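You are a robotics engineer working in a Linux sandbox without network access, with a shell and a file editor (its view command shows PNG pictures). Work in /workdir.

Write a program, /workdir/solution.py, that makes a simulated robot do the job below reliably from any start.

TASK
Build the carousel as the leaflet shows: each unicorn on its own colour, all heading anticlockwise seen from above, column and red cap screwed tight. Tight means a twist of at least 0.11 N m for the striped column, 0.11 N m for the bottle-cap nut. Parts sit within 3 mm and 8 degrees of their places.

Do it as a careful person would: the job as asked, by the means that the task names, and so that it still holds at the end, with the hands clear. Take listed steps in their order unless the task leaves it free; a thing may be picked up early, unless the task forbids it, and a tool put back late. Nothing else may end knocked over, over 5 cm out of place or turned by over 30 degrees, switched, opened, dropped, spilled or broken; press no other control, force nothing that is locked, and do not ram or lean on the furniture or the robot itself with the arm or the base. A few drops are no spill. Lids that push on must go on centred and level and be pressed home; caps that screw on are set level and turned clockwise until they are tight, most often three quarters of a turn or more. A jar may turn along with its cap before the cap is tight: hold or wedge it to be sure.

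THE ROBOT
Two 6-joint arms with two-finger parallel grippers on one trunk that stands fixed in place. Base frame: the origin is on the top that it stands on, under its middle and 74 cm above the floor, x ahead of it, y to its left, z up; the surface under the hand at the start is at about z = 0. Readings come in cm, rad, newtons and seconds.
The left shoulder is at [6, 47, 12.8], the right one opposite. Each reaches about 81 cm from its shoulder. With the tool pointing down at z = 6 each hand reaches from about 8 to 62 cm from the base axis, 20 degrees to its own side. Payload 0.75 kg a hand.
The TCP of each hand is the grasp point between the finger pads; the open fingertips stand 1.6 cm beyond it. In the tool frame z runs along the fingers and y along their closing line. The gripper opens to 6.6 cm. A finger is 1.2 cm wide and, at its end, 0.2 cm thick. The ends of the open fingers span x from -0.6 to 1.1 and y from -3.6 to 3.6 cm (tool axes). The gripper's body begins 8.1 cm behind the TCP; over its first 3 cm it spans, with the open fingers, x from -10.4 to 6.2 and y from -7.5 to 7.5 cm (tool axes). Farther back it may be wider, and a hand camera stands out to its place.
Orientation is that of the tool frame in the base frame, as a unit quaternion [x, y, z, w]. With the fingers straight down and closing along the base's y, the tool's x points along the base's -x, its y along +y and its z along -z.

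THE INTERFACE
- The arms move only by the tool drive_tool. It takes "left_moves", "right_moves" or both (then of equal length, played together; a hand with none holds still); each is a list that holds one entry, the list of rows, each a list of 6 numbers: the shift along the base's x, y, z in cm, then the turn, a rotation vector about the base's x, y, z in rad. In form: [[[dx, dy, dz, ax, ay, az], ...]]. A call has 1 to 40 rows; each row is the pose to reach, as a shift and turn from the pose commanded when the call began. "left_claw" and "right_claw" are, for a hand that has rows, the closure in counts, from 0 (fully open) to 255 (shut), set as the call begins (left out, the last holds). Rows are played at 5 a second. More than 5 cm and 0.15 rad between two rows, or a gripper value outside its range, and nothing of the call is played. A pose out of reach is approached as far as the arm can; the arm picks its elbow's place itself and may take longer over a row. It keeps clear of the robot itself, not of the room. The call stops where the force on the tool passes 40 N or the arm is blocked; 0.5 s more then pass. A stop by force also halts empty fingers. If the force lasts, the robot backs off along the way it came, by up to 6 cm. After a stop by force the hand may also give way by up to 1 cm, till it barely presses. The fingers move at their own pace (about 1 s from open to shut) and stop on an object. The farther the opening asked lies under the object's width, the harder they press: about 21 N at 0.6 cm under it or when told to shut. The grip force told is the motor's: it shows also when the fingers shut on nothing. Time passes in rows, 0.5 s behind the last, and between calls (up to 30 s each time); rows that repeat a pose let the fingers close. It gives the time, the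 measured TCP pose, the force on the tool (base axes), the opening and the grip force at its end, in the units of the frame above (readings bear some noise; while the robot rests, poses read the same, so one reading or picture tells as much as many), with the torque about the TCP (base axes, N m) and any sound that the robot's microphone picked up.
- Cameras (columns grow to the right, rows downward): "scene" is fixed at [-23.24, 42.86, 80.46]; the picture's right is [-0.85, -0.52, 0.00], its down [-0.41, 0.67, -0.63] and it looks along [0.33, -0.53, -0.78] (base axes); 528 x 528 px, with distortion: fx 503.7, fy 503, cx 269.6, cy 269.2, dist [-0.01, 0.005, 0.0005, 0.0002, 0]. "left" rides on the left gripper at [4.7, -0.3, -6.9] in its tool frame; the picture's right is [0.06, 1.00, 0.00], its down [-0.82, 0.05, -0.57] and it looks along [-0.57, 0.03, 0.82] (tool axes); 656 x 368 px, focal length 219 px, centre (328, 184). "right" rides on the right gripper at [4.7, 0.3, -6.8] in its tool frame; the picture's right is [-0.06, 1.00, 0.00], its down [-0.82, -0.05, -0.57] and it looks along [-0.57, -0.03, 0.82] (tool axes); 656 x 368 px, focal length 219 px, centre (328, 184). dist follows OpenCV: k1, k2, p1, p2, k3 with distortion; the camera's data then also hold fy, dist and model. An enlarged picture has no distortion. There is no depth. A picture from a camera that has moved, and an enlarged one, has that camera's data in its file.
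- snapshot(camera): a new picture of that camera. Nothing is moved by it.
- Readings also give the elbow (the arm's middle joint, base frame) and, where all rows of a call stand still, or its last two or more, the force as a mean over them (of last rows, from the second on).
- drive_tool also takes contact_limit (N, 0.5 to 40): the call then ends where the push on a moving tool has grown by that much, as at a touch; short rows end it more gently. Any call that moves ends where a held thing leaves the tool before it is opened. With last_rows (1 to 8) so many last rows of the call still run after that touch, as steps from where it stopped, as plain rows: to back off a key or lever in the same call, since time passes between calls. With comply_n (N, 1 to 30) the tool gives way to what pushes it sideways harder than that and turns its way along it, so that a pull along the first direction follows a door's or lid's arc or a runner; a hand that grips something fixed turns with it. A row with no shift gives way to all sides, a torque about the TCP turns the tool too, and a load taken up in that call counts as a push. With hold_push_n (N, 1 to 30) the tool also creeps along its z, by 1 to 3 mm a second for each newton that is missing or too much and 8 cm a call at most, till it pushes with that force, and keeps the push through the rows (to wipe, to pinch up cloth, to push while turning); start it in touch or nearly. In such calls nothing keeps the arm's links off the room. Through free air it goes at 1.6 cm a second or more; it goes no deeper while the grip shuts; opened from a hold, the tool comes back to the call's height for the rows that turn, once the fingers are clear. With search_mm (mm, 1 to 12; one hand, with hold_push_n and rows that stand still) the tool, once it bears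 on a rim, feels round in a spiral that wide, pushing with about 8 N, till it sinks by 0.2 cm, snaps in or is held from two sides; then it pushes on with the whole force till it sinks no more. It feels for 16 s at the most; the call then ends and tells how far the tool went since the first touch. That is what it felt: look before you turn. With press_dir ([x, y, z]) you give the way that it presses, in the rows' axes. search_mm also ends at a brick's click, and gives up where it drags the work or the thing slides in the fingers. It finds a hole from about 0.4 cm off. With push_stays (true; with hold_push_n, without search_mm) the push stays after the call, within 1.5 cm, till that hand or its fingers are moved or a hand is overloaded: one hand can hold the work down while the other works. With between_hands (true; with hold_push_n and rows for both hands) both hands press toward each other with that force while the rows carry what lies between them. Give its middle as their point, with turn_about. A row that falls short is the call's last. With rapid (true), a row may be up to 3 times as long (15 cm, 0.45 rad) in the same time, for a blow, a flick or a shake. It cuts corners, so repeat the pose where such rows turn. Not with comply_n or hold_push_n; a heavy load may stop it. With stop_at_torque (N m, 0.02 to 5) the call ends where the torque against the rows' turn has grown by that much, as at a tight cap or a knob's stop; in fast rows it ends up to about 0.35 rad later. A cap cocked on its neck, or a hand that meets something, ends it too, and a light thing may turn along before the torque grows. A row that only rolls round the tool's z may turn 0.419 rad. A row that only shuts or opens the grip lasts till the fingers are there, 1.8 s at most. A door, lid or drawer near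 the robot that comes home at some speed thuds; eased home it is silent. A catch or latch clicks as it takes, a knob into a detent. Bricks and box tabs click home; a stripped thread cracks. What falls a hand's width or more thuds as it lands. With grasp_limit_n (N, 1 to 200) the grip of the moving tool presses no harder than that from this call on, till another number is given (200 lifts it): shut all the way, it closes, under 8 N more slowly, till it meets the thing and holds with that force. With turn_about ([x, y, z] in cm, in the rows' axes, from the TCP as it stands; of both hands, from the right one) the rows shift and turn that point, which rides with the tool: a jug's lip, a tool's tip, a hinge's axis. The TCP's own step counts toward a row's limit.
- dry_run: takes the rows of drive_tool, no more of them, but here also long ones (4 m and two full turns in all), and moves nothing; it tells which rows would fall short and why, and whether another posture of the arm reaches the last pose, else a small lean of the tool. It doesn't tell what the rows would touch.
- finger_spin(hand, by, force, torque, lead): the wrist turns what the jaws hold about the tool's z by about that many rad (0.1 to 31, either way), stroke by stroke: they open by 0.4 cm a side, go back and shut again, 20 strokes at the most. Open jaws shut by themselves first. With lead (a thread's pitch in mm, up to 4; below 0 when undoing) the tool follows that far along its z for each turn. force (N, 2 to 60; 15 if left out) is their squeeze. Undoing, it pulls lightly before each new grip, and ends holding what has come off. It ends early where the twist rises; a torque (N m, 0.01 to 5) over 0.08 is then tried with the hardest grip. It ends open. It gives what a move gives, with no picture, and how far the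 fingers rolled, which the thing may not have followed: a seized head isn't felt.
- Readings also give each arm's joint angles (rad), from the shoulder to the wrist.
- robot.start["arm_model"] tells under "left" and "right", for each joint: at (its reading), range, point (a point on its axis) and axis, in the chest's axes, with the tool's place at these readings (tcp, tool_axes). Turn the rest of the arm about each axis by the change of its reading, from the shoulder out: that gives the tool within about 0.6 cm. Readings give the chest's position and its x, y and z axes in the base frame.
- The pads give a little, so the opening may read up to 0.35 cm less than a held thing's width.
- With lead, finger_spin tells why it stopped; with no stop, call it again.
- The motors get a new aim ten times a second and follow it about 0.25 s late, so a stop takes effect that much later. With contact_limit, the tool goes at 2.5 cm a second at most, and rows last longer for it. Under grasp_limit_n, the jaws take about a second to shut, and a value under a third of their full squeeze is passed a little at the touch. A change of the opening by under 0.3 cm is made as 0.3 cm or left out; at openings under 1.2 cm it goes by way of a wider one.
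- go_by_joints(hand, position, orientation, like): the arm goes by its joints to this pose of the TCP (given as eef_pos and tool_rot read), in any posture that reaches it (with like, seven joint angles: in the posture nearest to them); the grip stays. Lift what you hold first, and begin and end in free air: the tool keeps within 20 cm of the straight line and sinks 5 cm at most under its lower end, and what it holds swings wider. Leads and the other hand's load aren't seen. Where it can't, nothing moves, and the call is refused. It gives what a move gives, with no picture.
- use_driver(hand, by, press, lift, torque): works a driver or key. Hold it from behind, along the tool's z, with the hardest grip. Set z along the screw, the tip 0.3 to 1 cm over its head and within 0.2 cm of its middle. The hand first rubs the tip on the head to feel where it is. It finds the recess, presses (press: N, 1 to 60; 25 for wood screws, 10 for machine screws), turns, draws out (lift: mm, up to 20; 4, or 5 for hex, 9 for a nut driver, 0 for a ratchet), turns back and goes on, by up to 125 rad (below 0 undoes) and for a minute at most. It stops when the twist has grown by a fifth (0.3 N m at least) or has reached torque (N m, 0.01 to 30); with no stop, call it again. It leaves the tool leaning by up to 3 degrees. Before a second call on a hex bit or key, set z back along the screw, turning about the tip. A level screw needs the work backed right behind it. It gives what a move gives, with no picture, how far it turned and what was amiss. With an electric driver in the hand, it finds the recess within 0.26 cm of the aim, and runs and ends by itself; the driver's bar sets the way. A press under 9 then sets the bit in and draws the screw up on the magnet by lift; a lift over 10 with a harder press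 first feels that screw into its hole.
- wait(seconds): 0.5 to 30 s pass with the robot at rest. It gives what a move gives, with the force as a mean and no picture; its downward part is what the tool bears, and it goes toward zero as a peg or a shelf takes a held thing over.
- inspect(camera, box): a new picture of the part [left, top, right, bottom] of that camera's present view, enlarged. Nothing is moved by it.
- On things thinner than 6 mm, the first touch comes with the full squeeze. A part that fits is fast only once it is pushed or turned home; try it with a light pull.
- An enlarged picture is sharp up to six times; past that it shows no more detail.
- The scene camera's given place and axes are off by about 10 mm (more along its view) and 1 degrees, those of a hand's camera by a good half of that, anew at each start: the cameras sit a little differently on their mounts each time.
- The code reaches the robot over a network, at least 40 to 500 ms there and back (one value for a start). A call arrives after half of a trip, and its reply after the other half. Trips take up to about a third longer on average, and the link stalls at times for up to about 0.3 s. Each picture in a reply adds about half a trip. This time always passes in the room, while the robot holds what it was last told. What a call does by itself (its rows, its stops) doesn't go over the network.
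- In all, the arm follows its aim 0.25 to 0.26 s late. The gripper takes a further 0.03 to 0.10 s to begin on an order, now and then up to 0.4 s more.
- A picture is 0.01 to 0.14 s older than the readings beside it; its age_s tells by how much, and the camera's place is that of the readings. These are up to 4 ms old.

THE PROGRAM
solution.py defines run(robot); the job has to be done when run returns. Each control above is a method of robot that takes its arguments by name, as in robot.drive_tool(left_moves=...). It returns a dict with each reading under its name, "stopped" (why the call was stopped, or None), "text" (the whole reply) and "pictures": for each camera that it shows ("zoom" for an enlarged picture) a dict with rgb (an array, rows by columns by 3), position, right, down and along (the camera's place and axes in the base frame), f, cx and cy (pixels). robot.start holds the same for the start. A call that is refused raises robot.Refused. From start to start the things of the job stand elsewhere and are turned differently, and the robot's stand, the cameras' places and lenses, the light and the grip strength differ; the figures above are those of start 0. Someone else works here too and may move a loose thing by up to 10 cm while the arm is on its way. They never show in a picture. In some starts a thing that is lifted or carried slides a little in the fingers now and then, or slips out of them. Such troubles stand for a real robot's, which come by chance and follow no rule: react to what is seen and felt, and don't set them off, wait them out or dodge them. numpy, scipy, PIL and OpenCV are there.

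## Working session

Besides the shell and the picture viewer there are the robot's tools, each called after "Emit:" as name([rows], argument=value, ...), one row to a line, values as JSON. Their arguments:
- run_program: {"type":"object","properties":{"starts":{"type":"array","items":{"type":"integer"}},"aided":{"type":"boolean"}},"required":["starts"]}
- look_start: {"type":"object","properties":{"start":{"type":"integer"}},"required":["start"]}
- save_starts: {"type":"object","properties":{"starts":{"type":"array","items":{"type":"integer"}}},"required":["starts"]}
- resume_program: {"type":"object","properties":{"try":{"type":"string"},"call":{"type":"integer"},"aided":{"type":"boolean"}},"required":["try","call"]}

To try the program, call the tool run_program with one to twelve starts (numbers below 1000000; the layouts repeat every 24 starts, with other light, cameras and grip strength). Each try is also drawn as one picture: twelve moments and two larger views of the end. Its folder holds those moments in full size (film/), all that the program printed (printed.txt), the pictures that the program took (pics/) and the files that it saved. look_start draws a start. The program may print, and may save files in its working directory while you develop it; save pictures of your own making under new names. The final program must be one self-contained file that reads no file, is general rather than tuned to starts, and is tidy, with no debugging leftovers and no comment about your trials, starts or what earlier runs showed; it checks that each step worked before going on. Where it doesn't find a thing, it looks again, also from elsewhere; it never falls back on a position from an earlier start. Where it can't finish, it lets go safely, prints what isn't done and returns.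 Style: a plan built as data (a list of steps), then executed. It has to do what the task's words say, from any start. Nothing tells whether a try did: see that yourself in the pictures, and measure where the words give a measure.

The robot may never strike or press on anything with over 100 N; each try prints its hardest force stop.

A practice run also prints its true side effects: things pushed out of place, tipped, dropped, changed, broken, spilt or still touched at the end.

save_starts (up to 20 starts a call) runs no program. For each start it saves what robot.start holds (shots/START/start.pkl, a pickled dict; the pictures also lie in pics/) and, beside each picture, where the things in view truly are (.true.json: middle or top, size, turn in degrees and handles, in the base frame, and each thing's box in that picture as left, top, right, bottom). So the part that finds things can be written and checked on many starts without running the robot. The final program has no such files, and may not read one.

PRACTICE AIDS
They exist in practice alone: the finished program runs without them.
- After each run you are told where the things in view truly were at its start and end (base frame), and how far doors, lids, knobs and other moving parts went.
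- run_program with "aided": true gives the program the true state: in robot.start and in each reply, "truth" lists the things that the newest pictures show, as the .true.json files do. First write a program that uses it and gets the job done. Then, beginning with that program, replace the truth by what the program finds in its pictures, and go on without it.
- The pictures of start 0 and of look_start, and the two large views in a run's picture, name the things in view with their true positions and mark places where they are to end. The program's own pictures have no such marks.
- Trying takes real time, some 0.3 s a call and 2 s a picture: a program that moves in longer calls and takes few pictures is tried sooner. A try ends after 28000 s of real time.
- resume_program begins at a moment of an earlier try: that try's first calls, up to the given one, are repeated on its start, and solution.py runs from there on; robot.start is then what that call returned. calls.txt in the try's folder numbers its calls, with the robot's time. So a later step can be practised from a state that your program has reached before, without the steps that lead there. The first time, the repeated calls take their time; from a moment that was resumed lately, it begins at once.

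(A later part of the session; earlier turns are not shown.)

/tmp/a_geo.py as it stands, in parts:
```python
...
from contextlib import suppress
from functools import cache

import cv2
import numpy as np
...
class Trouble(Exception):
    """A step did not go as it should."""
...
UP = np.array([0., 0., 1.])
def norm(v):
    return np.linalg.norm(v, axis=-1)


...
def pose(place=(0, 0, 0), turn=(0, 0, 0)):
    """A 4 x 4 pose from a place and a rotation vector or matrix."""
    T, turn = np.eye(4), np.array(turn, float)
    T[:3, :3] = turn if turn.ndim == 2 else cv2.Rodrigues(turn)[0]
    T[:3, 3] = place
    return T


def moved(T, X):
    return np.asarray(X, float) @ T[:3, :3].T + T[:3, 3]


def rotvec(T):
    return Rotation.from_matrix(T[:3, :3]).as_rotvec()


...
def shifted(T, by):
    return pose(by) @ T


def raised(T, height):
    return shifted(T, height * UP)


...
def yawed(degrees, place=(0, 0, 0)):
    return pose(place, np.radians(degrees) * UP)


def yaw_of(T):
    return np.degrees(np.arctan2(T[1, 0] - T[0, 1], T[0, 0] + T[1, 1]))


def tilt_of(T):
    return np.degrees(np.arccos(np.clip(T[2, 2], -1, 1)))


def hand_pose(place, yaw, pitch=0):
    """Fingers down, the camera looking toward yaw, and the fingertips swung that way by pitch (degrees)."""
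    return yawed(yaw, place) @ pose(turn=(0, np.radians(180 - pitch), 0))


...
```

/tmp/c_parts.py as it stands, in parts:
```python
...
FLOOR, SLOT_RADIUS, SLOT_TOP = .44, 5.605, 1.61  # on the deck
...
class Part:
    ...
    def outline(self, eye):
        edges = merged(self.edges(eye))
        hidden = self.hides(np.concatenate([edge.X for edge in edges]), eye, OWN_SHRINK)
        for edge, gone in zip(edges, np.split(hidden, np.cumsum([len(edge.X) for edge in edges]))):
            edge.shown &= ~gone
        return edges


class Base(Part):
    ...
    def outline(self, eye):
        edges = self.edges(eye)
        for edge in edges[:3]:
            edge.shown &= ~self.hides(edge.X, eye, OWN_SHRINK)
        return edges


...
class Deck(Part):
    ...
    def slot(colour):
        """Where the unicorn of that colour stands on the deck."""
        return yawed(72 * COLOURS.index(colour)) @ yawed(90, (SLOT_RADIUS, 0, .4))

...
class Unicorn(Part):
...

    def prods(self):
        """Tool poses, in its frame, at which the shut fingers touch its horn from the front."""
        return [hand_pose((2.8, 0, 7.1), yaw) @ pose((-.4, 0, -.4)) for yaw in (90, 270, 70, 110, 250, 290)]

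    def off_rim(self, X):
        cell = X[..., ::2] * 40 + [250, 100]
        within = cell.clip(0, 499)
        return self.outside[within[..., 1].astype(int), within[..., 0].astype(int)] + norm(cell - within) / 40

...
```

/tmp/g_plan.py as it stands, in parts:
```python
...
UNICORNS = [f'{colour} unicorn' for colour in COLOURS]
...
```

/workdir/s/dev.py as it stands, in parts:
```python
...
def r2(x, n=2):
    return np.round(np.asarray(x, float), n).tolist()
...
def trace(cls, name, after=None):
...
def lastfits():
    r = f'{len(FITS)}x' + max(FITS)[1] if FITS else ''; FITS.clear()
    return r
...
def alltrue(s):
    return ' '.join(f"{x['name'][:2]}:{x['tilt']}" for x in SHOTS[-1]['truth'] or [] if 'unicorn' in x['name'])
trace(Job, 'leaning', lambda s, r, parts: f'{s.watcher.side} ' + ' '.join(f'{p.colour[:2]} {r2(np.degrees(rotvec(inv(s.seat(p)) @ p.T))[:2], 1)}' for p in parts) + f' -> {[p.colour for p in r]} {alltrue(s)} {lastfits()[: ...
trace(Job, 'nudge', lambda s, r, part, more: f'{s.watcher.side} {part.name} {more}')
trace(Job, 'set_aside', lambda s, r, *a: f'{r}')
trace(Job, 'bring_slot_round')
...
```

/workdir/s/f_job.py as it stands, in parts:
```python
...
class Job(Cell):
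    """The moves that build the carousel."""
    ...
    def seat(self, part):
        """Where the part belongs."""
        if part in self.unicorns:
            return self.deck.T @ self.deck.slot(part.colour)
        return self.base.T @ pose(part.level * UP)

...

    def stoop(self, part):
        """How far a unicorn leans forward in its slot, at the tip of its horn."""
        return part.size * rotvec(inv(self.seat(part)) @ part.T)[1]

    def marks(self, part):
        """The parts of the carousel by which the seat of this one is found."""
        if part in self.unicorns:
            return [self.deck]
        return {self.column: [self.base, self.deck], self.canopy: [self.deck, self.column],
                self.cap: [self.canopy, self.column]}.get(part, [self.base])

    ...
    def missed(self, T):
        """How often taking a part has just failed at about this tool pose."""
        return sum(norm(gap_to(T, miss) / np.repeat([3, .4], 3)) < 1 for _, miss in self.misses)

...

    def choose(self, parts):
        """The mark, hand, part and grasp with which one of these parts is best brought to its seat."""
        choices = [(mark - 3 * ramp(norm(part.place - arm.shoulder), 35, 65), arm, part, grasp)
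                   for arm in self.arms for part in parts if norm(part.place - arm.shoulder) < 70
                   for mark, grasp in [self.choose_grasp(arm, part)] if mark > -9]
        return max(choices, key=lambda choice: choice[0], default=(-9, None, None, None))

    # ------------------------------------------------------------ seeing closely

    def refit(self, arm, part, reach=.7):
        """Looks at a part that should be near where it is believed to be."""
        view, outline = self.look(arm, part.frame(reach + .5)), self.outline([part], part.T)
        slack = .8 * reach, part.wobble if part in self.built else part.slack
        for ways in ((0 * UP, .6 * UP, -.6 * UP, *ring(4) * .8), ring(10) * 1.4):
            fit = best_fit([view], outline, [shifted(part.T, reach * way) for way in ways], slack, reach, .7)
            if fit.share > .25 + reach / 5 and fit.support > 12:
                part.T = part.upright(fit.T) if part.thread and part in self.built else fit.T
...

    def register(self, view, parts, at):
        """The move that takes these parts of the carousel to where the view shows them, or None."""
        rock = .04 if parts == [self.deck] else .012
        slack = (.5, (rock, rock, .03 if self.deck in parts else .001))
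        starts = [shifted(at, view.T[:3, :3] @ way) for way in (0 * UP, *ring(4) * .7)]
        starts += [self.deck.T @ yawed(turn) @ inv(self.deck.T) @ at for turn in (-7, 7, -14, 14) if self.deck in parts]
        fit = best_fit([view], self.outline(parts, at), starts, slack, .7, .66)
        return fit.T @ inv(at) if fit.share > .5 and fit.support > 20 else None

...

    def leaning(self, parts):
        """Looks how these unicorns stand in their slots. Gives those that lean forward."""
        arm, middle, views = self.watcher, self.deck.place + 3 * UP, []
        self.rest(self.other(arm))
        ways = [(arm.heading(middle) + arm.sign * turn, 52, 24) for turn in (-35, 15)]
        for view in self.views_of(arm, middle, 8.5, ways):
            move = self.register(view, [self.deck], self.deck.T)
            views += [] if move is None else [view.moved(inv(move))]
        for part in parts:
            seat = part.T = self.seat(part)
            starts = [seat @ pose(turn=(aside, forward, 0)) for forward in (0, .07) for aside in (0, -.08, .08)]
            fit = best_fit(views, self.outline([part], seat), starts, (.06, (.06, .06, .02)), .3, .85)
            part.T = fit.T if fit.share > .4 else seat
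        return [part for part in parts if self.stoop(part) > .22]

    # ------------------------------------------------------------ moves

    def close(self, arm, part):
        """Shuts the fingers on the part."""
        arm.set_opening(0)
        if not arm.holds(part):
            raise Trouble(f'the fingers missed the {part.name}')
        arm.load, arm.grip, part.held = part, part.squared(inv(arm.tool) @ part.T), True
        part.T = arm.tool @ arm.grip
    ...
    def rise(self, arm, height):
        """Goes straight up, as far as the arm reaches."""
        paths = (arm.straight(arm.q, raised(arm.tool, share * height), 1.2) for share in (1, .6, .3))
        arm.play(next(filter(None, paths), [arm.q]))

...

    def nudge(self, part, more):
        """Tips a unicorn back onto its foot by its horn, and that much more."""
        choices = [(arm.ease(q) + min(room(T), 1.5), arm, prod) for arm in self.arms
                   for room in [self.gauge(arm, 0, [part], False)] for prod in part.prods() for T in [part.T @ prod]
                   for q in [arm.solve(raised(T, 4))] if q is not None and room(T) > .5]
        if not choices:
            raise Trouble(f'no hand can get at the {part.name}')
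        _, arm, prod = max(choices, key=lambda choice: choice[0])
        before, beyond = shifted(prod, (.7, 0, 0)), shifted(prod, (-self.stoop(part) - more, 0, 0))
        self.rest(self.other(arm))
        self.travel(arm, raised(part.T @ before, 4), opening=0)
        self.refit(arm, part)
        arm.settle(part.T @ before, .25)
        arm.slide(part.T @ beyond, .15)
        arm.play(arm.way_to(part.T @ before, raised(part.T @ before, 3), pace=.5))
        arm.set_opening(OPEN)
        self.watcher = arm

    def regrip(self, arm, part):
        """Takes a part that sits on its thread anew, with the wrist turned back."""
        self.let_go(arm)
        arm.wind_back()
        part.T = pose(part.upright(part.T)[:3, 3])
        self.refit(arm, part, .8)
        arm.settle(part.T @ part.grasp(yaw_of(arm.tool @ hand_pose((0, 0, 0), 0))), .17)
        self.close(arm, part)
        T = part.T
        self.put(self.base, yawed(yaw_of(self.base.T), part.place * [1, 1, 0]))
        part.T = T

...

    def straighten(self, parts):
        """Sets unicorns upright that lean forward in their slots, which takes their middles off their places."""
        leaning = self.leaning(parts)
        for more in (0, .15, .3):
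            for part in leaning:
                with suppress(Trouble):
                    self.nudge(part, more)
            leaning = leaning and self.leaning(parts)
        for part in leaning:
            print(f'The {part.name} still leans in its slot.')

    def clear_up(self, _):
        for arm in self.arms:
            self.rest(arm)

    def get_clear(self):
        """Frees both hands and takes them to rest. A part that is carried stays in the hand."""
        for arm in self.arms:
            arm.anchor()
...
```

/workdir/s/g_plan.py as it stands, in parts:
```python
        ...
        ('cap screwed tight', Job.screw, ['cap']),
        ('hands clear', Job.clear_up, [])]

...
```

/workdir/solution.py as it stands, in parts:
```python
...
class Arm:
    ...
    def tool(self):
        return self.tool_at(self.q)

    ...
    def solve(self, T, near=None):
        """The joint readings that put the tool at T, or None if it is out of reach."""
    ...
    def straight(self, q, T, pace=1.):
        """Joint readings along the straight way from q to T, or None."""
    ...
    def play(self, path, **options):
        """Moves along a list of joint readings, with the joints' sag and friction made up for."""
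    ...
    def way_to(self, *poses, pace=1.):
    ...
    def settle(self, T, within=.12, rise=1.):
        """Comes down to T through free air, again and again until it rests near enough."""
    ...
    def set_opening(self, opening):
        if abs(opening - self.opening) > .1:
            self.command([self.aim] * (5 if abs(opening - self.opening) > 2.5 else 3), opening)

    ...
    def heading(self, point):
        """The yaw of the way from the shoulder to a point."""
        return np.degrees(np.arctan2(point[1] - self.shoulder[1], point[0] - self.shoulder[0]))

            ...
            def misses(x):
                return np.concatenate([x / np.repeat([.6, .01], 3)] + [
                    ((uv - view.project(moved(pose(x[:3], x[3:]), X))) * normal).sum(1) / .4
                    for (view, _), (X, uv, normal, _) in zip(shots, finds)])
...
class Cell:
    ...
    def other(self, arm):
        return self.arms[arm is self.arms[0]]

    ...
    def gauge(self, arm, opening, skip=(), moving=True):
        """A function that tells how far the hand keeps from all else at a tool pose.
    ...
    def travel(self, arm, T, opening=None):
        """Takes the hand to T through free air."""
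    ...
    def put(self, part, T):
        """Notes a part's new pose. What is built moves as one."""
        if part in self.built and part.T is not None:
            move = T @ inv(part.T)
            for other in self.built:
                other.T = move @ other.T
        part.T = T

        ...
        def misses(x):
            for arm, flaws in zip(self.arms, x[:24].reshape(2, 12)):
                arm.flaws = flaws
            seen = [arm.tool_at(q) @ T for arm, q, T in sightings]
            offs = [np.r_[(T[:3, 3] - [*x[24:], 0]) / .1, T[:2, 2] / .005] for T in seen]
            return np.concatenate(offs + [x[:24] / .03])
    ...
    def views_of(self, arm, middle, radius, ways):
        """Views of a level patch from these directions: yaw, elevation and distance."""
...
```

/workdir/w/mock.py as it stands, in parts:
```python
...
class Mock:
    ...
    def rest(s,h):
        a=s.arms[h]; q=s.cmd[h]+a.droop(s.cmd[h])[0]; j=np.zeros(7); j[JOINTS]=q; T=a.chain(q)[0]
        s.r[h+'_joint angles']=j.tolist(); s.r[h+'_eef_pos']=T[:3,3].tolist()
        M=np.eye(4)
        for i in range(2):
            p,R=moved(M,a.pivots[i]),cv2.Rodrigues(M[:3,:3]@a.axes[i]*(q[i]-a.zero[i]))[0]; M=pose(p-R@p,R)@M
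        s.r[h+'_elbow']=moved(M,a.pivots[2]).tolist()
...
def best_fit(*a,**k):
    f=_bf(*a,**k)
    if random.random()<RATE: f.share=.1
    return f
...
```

```bash
cd /workdir/s; mkdir -p old/v088 && cp *.py old/v088/; python - <<'E'
import re
def sub(f, old, new):
    t=open(f).read(); assert t.count(old)==1,(f,old[:50],t.count(old)); open(f,'w').write(t.replace(old,new))
def swap(f, start, end, new):
    t=open(f).read(); assert t.count(start)==1 and t.count(end)==1,(start,end); a,b=t.index(start),t.index(end); open(f,'w').write(t[:a]+new+t[b:])
swap('c_parts.py','    def prods(self):','    def off_rim(', '''    def prods(self, turn):
        """Ways for the shut fingers, in its frame, that tip it back and then turn the deck clockwise by turn.

        They touch its horn from above or its nose from outside. Each way has three poses in and three poses out."""
        touches = [hand_pose((2.8, 0, 7.1), yaw) @ pose((-.4, 0, -.4)) for yaw in (90, 270, 70, 110, 250, 290)]
        touches += [hand_pose((3.05, 0, 5.4), yaw, pitch) @ yawed(roll) @ pose((-.4, 0, -.8))
                    for yaw in range(70, 151, 10) for pitch in (60, 70, 80) for roll in (0, 180)]
        swing, back = yawed(-turn, (0, SLOT_RADIUS, 0)) @ pose((0, -SLOT_RADIUS, 0)), pose((0, 0, -2))
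        shifts = [(.6, 0, 0), *moved(swing, [(2.3, 0, 0), (3.2, 0, 0)]) - (3, 0, 0)]
        return np.array([(before @ back @ back, before @ back, before, beyond, after, after @ back @ back)
                         for T in touches for before, beyond, after in [[shifted(T, by) for by in shifts]]])

''')
swap('f_job.py','    def stoop(self, part):','    def marks(self, part):', '''    def offset(self, part):
        """How far a unicorn's middle is off its place: forward, inward and up."""
        middle = part.corners[:, 2].max() / 2 * UP
        return moved(inv(self.seat(part)) @ part.T, middle) - middle

''')
sub('f_job.py','''    # ------------------------------------------------------------ seeing closely
''','''    def choose_prod(self, parts, turn):
        """The hand, unicorn and way with which one of these is best tipped back and the deck turned on, or None."""
        deck, choices = self.deck.T, []
        for arm, part in product(self.arms, parts):
            self.put(self.deck, deck @ yawed(-turn))
            later = self.gauge(arm, 0, [part])
            self.put(self.deck, deck)
            room = self.gauge(arm, 0, [part])
            for way in part.prods(turn):
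                poses = part.T @ way
                gap = min(*map(room, poses[:3]), *map(later, poses[3:]))
                first = arm.solve(poses[0]) if gap > .5 else None
                path = [None] if first is None else [arm.solve(T, first) for T in poses]
                if all(q is not None for q in path):
                    choices.append((min(map(arm.ease, path)) + min(gap, 1.5) - self.missed(poses[0]), (arm, part, way)))
        return max(choices, key=lambda choice: choice[0], default=(0, None))[1]

    # ------------------------------------------------------------ seeing closely
''')
sub('f_job.py','''    def register(self, view, parts, at):
        """The move that takes these parts of the carousel to where the view shows them, or None."""
''','''    def register(self, view, parts, at, spun=14):
        """The move that takes these parts of the carousel to where the view shows them, or None.

        The deck may have spun by that many degrees."""
''')
sub('f_job.py','''        starts += [self.deck.T @ yawed(turn) @ inv(self.deck.T) @ at for turn in (-7, 7, -14, 14) if self.deck in parts]
''','''        starts += [self.deck.T @ yawed(sign * turn) @ inv(self.deck.T) @ at
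                   for turn in range(7, spun + 1, 7) for sign in (-1, 1) if self.deck in parts]
''')
swap('f_job.py','    def leaning(self, parts):','    # ------------------------------------------------------------ moves','''    def see_lean(self, parts):
        """Looks from both sides, low enough to see under the canopy, how these unicorns stand in their slots."""
        deck, views = self.deck, []
        for arm in self.arms:
            middle = deck.place + 3 * UP
            ways = [(arm.heading(middle) + arm.sign * turn, 22, 22) for turn in (-15, 25)]
            self.rest(self.other(arm))
            for view in self.views_of(arm, middle, 9, ways):
                move = self.register(view, [deck], deck.T, 180)
                if move is not None:
                    self.put(deck, move @ deck.T)
                    views.append(view.moved(inv(deck.T)))
        self.rest(arm)
        if not views:
            raise Trouble('the carousel is not where it was')
        for part in parts:
            slot, part.T = deck.slot(part.colour), self.seat(part)
            starts = [slot @ pose(turn=(aside, forward, 0)) for forward in (0, .07) for aside in (0, -.08, .08)]
            fit = best_fit(views, self.outline([part], part.T), starts, (.06, (.06, .06, .02)), .3, .85)
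            if fit.share < .4:
                raise Trouble(f'the {part.name} does not sit in its place')
            part.T = deck.T @ fit.T

''')
sub('f_job.py','''        """Goes straight up, as far as the arm reaches."""
        paths = (arm.straight(arm.q, raised(arm.tool, share * height), 1.2) for share in (1, .6, .3))
''','''        """Goes straight up, or back if the fingers lie flat, as far as the arm reaches."""
        way = UP if tilt_of(arm.tool) > 130 else -arm.tool[:3, 2]
        paths = (arm.straight(arm.q, shifted(arm.tool, share * height * way), 1.2) for share in (1, .6, .3))
''')
swap('f_job.py','    def nudge(self, part, more):','    def regrip(self, arm, part):','''    def nudge(self, arm, part, way):
        """Pushes a unicorn with the shut fingers, and leaves it slowly so that it doesn't rock forward again."""
        self.misses.append((part, part.T @ way[0]))
        arm.set_opening(0)
        self.travel(arm, part.T @ way[0])
        self.refit(arm, part)
        arm.settle(part.T @ way[1], .25)
        if arm.play(arm.way_to(*part.T @ way[2:], pace=.15)):
            raise Trouble(f'the {arm.side} hand met something')
        self.rest(arm)

''')
swap('f_job.py','    def straighten(self, parts):','    def clear_up(self, _):','''    def straighten(self, parts):
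        """Tips back unicorns that lean forward in their slots: leaning sideways as well, they are over 3 mm off.

        Under the canopy only those that are so far off are touched, and the deck is turned to get at them."""
        self.part, allowed = self.deck, .28 if self.canopy in self.built else 0
        for _ in range(8):
            self.see_lean(parts)
            leaning = [part for part in parts if self.offset(part)[0] > .11 and norm(self.offset(part)) > allowed]
            if not leaning:
                return
            prods = (self.choose_prod(parts if turn else leaning, turn) for turn in (0, 30, 18, 10))
            prod = next(filter(None, prods), None)
            if prod is None:
                break
            self.nudge(*prod)
        raise Trouble(f'the {leaning[0].name} leans in its slot')

''')
sub('g_plan.py','''        ('hands clear',''','''        ('unicorns within 3 mm of their places', Job.straighten, UNICORNS),
        ('hands clear',''')
sub('a_geo.py','from functools import cache\n','from functools import cache\nfrom itertools import product\n')
sub('dev.py',"""trace(Job, 'leaning', lambda s, r, parts: f'{s.watcher.side} ' + ' '.join(f'{p.colour[:2]} {r2(np.degrees(rotvec(inv(s.seat(p)) @ p.T))[:2], 1)}' for p in parts) + f' -> {[p.colour for p in r]} {alltrue(s)} {lastfits()[:0]}')
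trace(Job, 'nudge', lambda s, r, part, more: f'{s.watcher.side} {part.name} {more}')
""","""trace(Job, 'see_lean', lambda s, r, parts: f'deck {yaw_of(s.deck.T):.0f} ' + ' '.join(f'{p.colour[:2]} {r2(np.degrees(rotvec(inv(s.seat(p)) @ p.T))[:2], 1)} {10 * norm(s.offset(p)):.1f}' for p in parts) + f' {alltrue(s)} {lastfits()[:0]}')
trace(Job, 'choose_prod', lambda s, r, parts, turn: f'{[p.colour for p in parts]} turn {turn} ' + (f'{r[0].side} {r[1].colour} z {r2(r[2][2][:3, 2])} x {r2(r[2][2][:3, 0])}' if r else 'None'))
trace(Job, 'nudge', lambda s, r, arm, part, way: f'{arm.side} {part.name}')
""")
E
./mk.sh; awk 'length>120' ../solution.py; grep -n "stoop\|leaning\|self.watcher" ../solution.py; cp old/v087/solution_final.py ../solution.py; cat ../w/mock_more.py; cd ../w; time python mock.py 0 | tail -5; tail -12 mock/0/log.txt | cut -c1-200
```

```text
1350:        self.watcher = None  # the arm that watches it
1835:            self.watcher = self.other(arm)
1837:            self.check_seat(self.watcher, self.part, self.part.thread)
1859:        """Tips back unicorns that lean forward in their slots: leaning sideways as well, they are over 3 mm off.
1865:            leaning = [part for part in parts if self.offset(part)[0] > .11 and norm(self.offset(part)) > allowed]
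1866:            if not leaning:
1868:            prods = (self.choose_prod(parts if turn else leaning, turn) for turn in (0, 30, 18, 10))
1873:        raise Trouble(f'the {leaning[0].name} leans in its slot')
_travel=Cell.travel
def _travel2(self,arm,T,opening=None):
    try: return _travel(self,arm,T,opening)
    except Trouble as t:
        room=self.gauge(arm,opening or arm.opening)
        print('TRAVEL',sys._getframe(2).f_code.co_name,sys._getframe(3).f_code.co_name,arm.load and arm.load.name,r2(arm.tool[:3,3],1),r2(arm.tool[:3,2]),r2(arm.q),'room %.2f'%room(arm.tool),'->',r2(T[:3,3],1),r2(T[:3,2]),r2(arm.solve(T)) if arm.solve(T) is not None else None,'room %.2f'%room(T), 'other',r2(self.other(arm).tool[:3,3],0))
        if os.environ.get('STOP'): os._exit(0)
        raise
Cell.travel=_travel2
if os.environ.get('DBG'):
    def _travel3(self,arm,T,opening=None):
        try: return _travel(self,arm,T,opening)
        except Trouble as t:
            room=self.gauge(arm,opening or arm.opening); q=arm.q; end=arm.tool
            print('base',show(self.base.T),'tool',r2(end[:3,3]),r2(end[:3,0]),r2(end[:3,2]),arm.opening)
            for far in (2,4,8,13):
                for way in (UP,*unit(ring(6)+.6*UP)):
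                    p=arm.solve(shifted(end,far*way),q)
                    if p is not None: print(far,r2(way,1),r2([room(arm.tool_at(x)) for x in np.linspace(q,p,4)],1),r2([room(arm.tool_at(x)) for x in np.linspace(p,arm.solve(T),14)],1))
            os._exit(0)
    Cell.travel=_travel3
_lean=Job.leaning; _n=[0]
def _lean2(s,parts):
    _lean(s,parts); _n[0]+=1
    return parts if _n[0]==1 else []
Job.leaning=_lean2
_vo=Cell.views_of
def _vo2(s,arm,middle,radius,ways):
    r=_vo(s,arm,middle,radius,ways)
    if len(r)<len(ways):
        for yaw,el,di in ways:
            T=arm.aimed(middle,yaw,el,di,20); print('VIEWS',sys._getframe(1).f_code.co_name,arm.side,r2(middle),round(yaw),r2(s.gauge(arm,OPEN)(T)),arm.solve(T) is not None)
    return r
Cell.views_of=_vo2
716 c326 refit cap 1x[#85 sh 0.90 sup 100 d [0.0, 0.0, 0.0] [0.0, -0.0, 0.0]]
718 c327 settle n1 [-0.0, -0.0, 0.01] [0.0, -0.0, -0.0]
720 c328 regrip [17.15, -3.21, 18.54] yaw -0.0 tilt [0.0, -0.0] 
723 c331 relax F [-0.4, -0.2, -0.4] M [-0.0, -0.0, 0.25] open 2.9 [16.89, -3.71, 20.63]
725 c332 wring 0.25
739 c338 search canopy 1 [0.8, 0.8] [17.15, -3.21, 13.27] yaw -45.0 tilt [0.0, 0.0] 
743 c339 watch [26.3, 1.2, 22.4] [-0.35, -0.18, -0.92]
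743 c340 register True 1x[#87 sh 0.90 sup 100 d [0.0, 0.0, 0.0] [0.0, 0.0, -0.0]]
743 c340 check_seat cap 1x[#87 sh 0.90 sup 100 d [0.0, 0.0, 0.0] [0.0, 0.0, 0.0]] [17.15, -3.21, 18.07] yaw -60.0 tilt [0.0, 0.0]  base 
743 c340 == hands clear
747 c341 PRINT The carousel is built.
747 c341 PRINT wall 48Traceback (most recent call last):
  File "/workdir/w/mock.py", line 76, in <module>
    if os.path.exists('/workdir/w/mock_more.py'): exec(open('/workdir/w/mock_more.py').read())
                                                  ~~~~^^^^^^^^^^^^^^^^^^^^^^^^^^^^^^^^^^^^^^^^
  File "<string>", line 22, in <module>
AttributeError: type object 'Job' has no attribute 'leaning'

real	0m0.504s
user	0m0.540s
sys	0m0.093s
```

```bash
cd /workdir; ls s w | head -150; wc -l s/*.py solution.py; cat s/mk.sh; cat w/mock_more.py
```

```text
s:
a_geo.py
b_vis.py
c_parts.py
d_arm.py
dev.py
e_cell.py
f_job.py
g_plan.py
mk.sh
old
res.py
res.sh

w:
a.png
au1.py
b.png
b1.py
b2.py
b3.py
b4.py
bundle.py
c1.py
c2.py
c3.py
c4.py
cal.py
cal011.pkl
e58.py
ev.py
f1.py
f2.py
fake.py
g1.py
g2.py
g3.py
g4.py
id.py
k1.py
lay.py
lb.py
ld.py
lib0.py
m0.png
m1.png
m2.png
m3.png
meas.py
mkset.py
mock
mock.py
mock_more.py
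mont.py
mounts.npy
o.png
o1.txt
o3.txt
poses011.pkl
prof.py
reach.py
reach2.py
reach3.py
rf.py
shapes.py
st.py
stats.py
strips.py
strokes.py
t.py
t1.py
t1.txt
t10.py
t11.py
t12.py
t13.py
t14.py
t15.py
t16.py
t17.py
t18.py
t19.py
t2.py
t20.py
t21.py
t22.py
t23.py
t24.py
t25.py
t3.py
t30.py
t31.py
t32.py
t33.py
t34.py
t35.py
t36.py
t37.py
t38.py
t4.py
t40.py
t5.py
t6.py
t7.py
t8.py
t9.py
tr.py
v.py
vis.py
vv.py
x_cap.py
x_cap146.py
x_dry.py
x_e1.py
x_e2.py
x_e3.py
x_e4.py
x_e5.py
x_e6.py
x_e7.py
x_e8.py
x_final.py
x_lean.py
x_lib.py
x_run.py
x_step.py
x_tip.py
x_undo.py
x_until.py
x_wring.py
z.py
    97 s/a_geo.py
   249 s/b_vis.py
   350 s/c_parts.py
   376 s/d_arm.py
   200 s/dev.py
   263 s/e_cell.py
   583 s/f_job.py
    46 s/g_plan.py
     1 s/res.py
  1925 solution.py
  4090 total
#!/bin/sh
cd /workdir/s; cat [a-z]_*.py "$@" > ../solution.py; python3 -m py_compile ../solution.py
_travel=Cell.travel
def _travel2(self,arm,T,opening=None):
    try: return _travel(self,arm,T,opening)
    except Trouble as t:
        room=self.gauge(arm,opening or arm.opening)
        print('TRAVEL',sys._getframe(2).f_code.co_name,sys._getframe(3).f_code.co_name,arm.load and arm.load.name,r2(arm.tool[:3,3],1),r2(arm.tool[:3,2]),r2(arm.q),'room %.2f'%room(arm.tool),'->',r2(T[:3,3],1),r2(T[:3,2]),r2(arm.solve(T)) if arm.solve(T) is not None else None,'room %.2f'%room(T), 'other',r2(self.other(arm).tool[:3,3],0))
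        if os.environ.get('STOP'): os._exit(0)
        raise
Cell.travel=_travel2
if os.environ.get('DBG'):
    def _travel3(self,arm,T,opening=None):
        try: return _travel(self,arm,T,opening)
        except Trouble as t:
            room=self.gauge(arm,opening or arm.opening); q=arm.q; end=arm.tool
            print('base',show(self.base.T),'tool',r2(end[:3,3]),r2(end[:3,0]),r2(end[:3,2]),arm.opening)
            for far in (2,4,8,13):
                for way in (UP,*unit(ring(6)+.6*UP)):
                    p=arm.solve(shifted(end,far*way),q)
                    if p is not None: print(far,r2(way,1),r2([room(arm.tool_at(x)) for x in np.linspace(q,p,4)],1),r2([room(arm.tool_at(x)) for x in np.linspace(p,arm.solve(T),14)],1))
            os._exit(0)
    Cell.travel=_travel3
_lean=Job.leaning; _n=[0]
def _lean2(s,parts):
    _lean(s,parts); _n[0]+=1
    return parts if _n[0]==1 else []
Job.leaning=_lean2
_vo=Cell.views_of
def _vo2(s,arm,middle,radius,ways):
    r=_vo(s,arm,middle,radius,ways)
    if len(r)<len(ways):
        for yaw,el,di in ways:
            T=arm.aimed(middle,yaw,el,di,20); print('VIEWS',sys._getframe(1).f_code.co_name,arm.side,r2(middle),round(yaw),r2(s.gauge(arm,OPEN)(T)),arm.solve(T) is not None)
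    return r
Cell.views_of=_vo2
```

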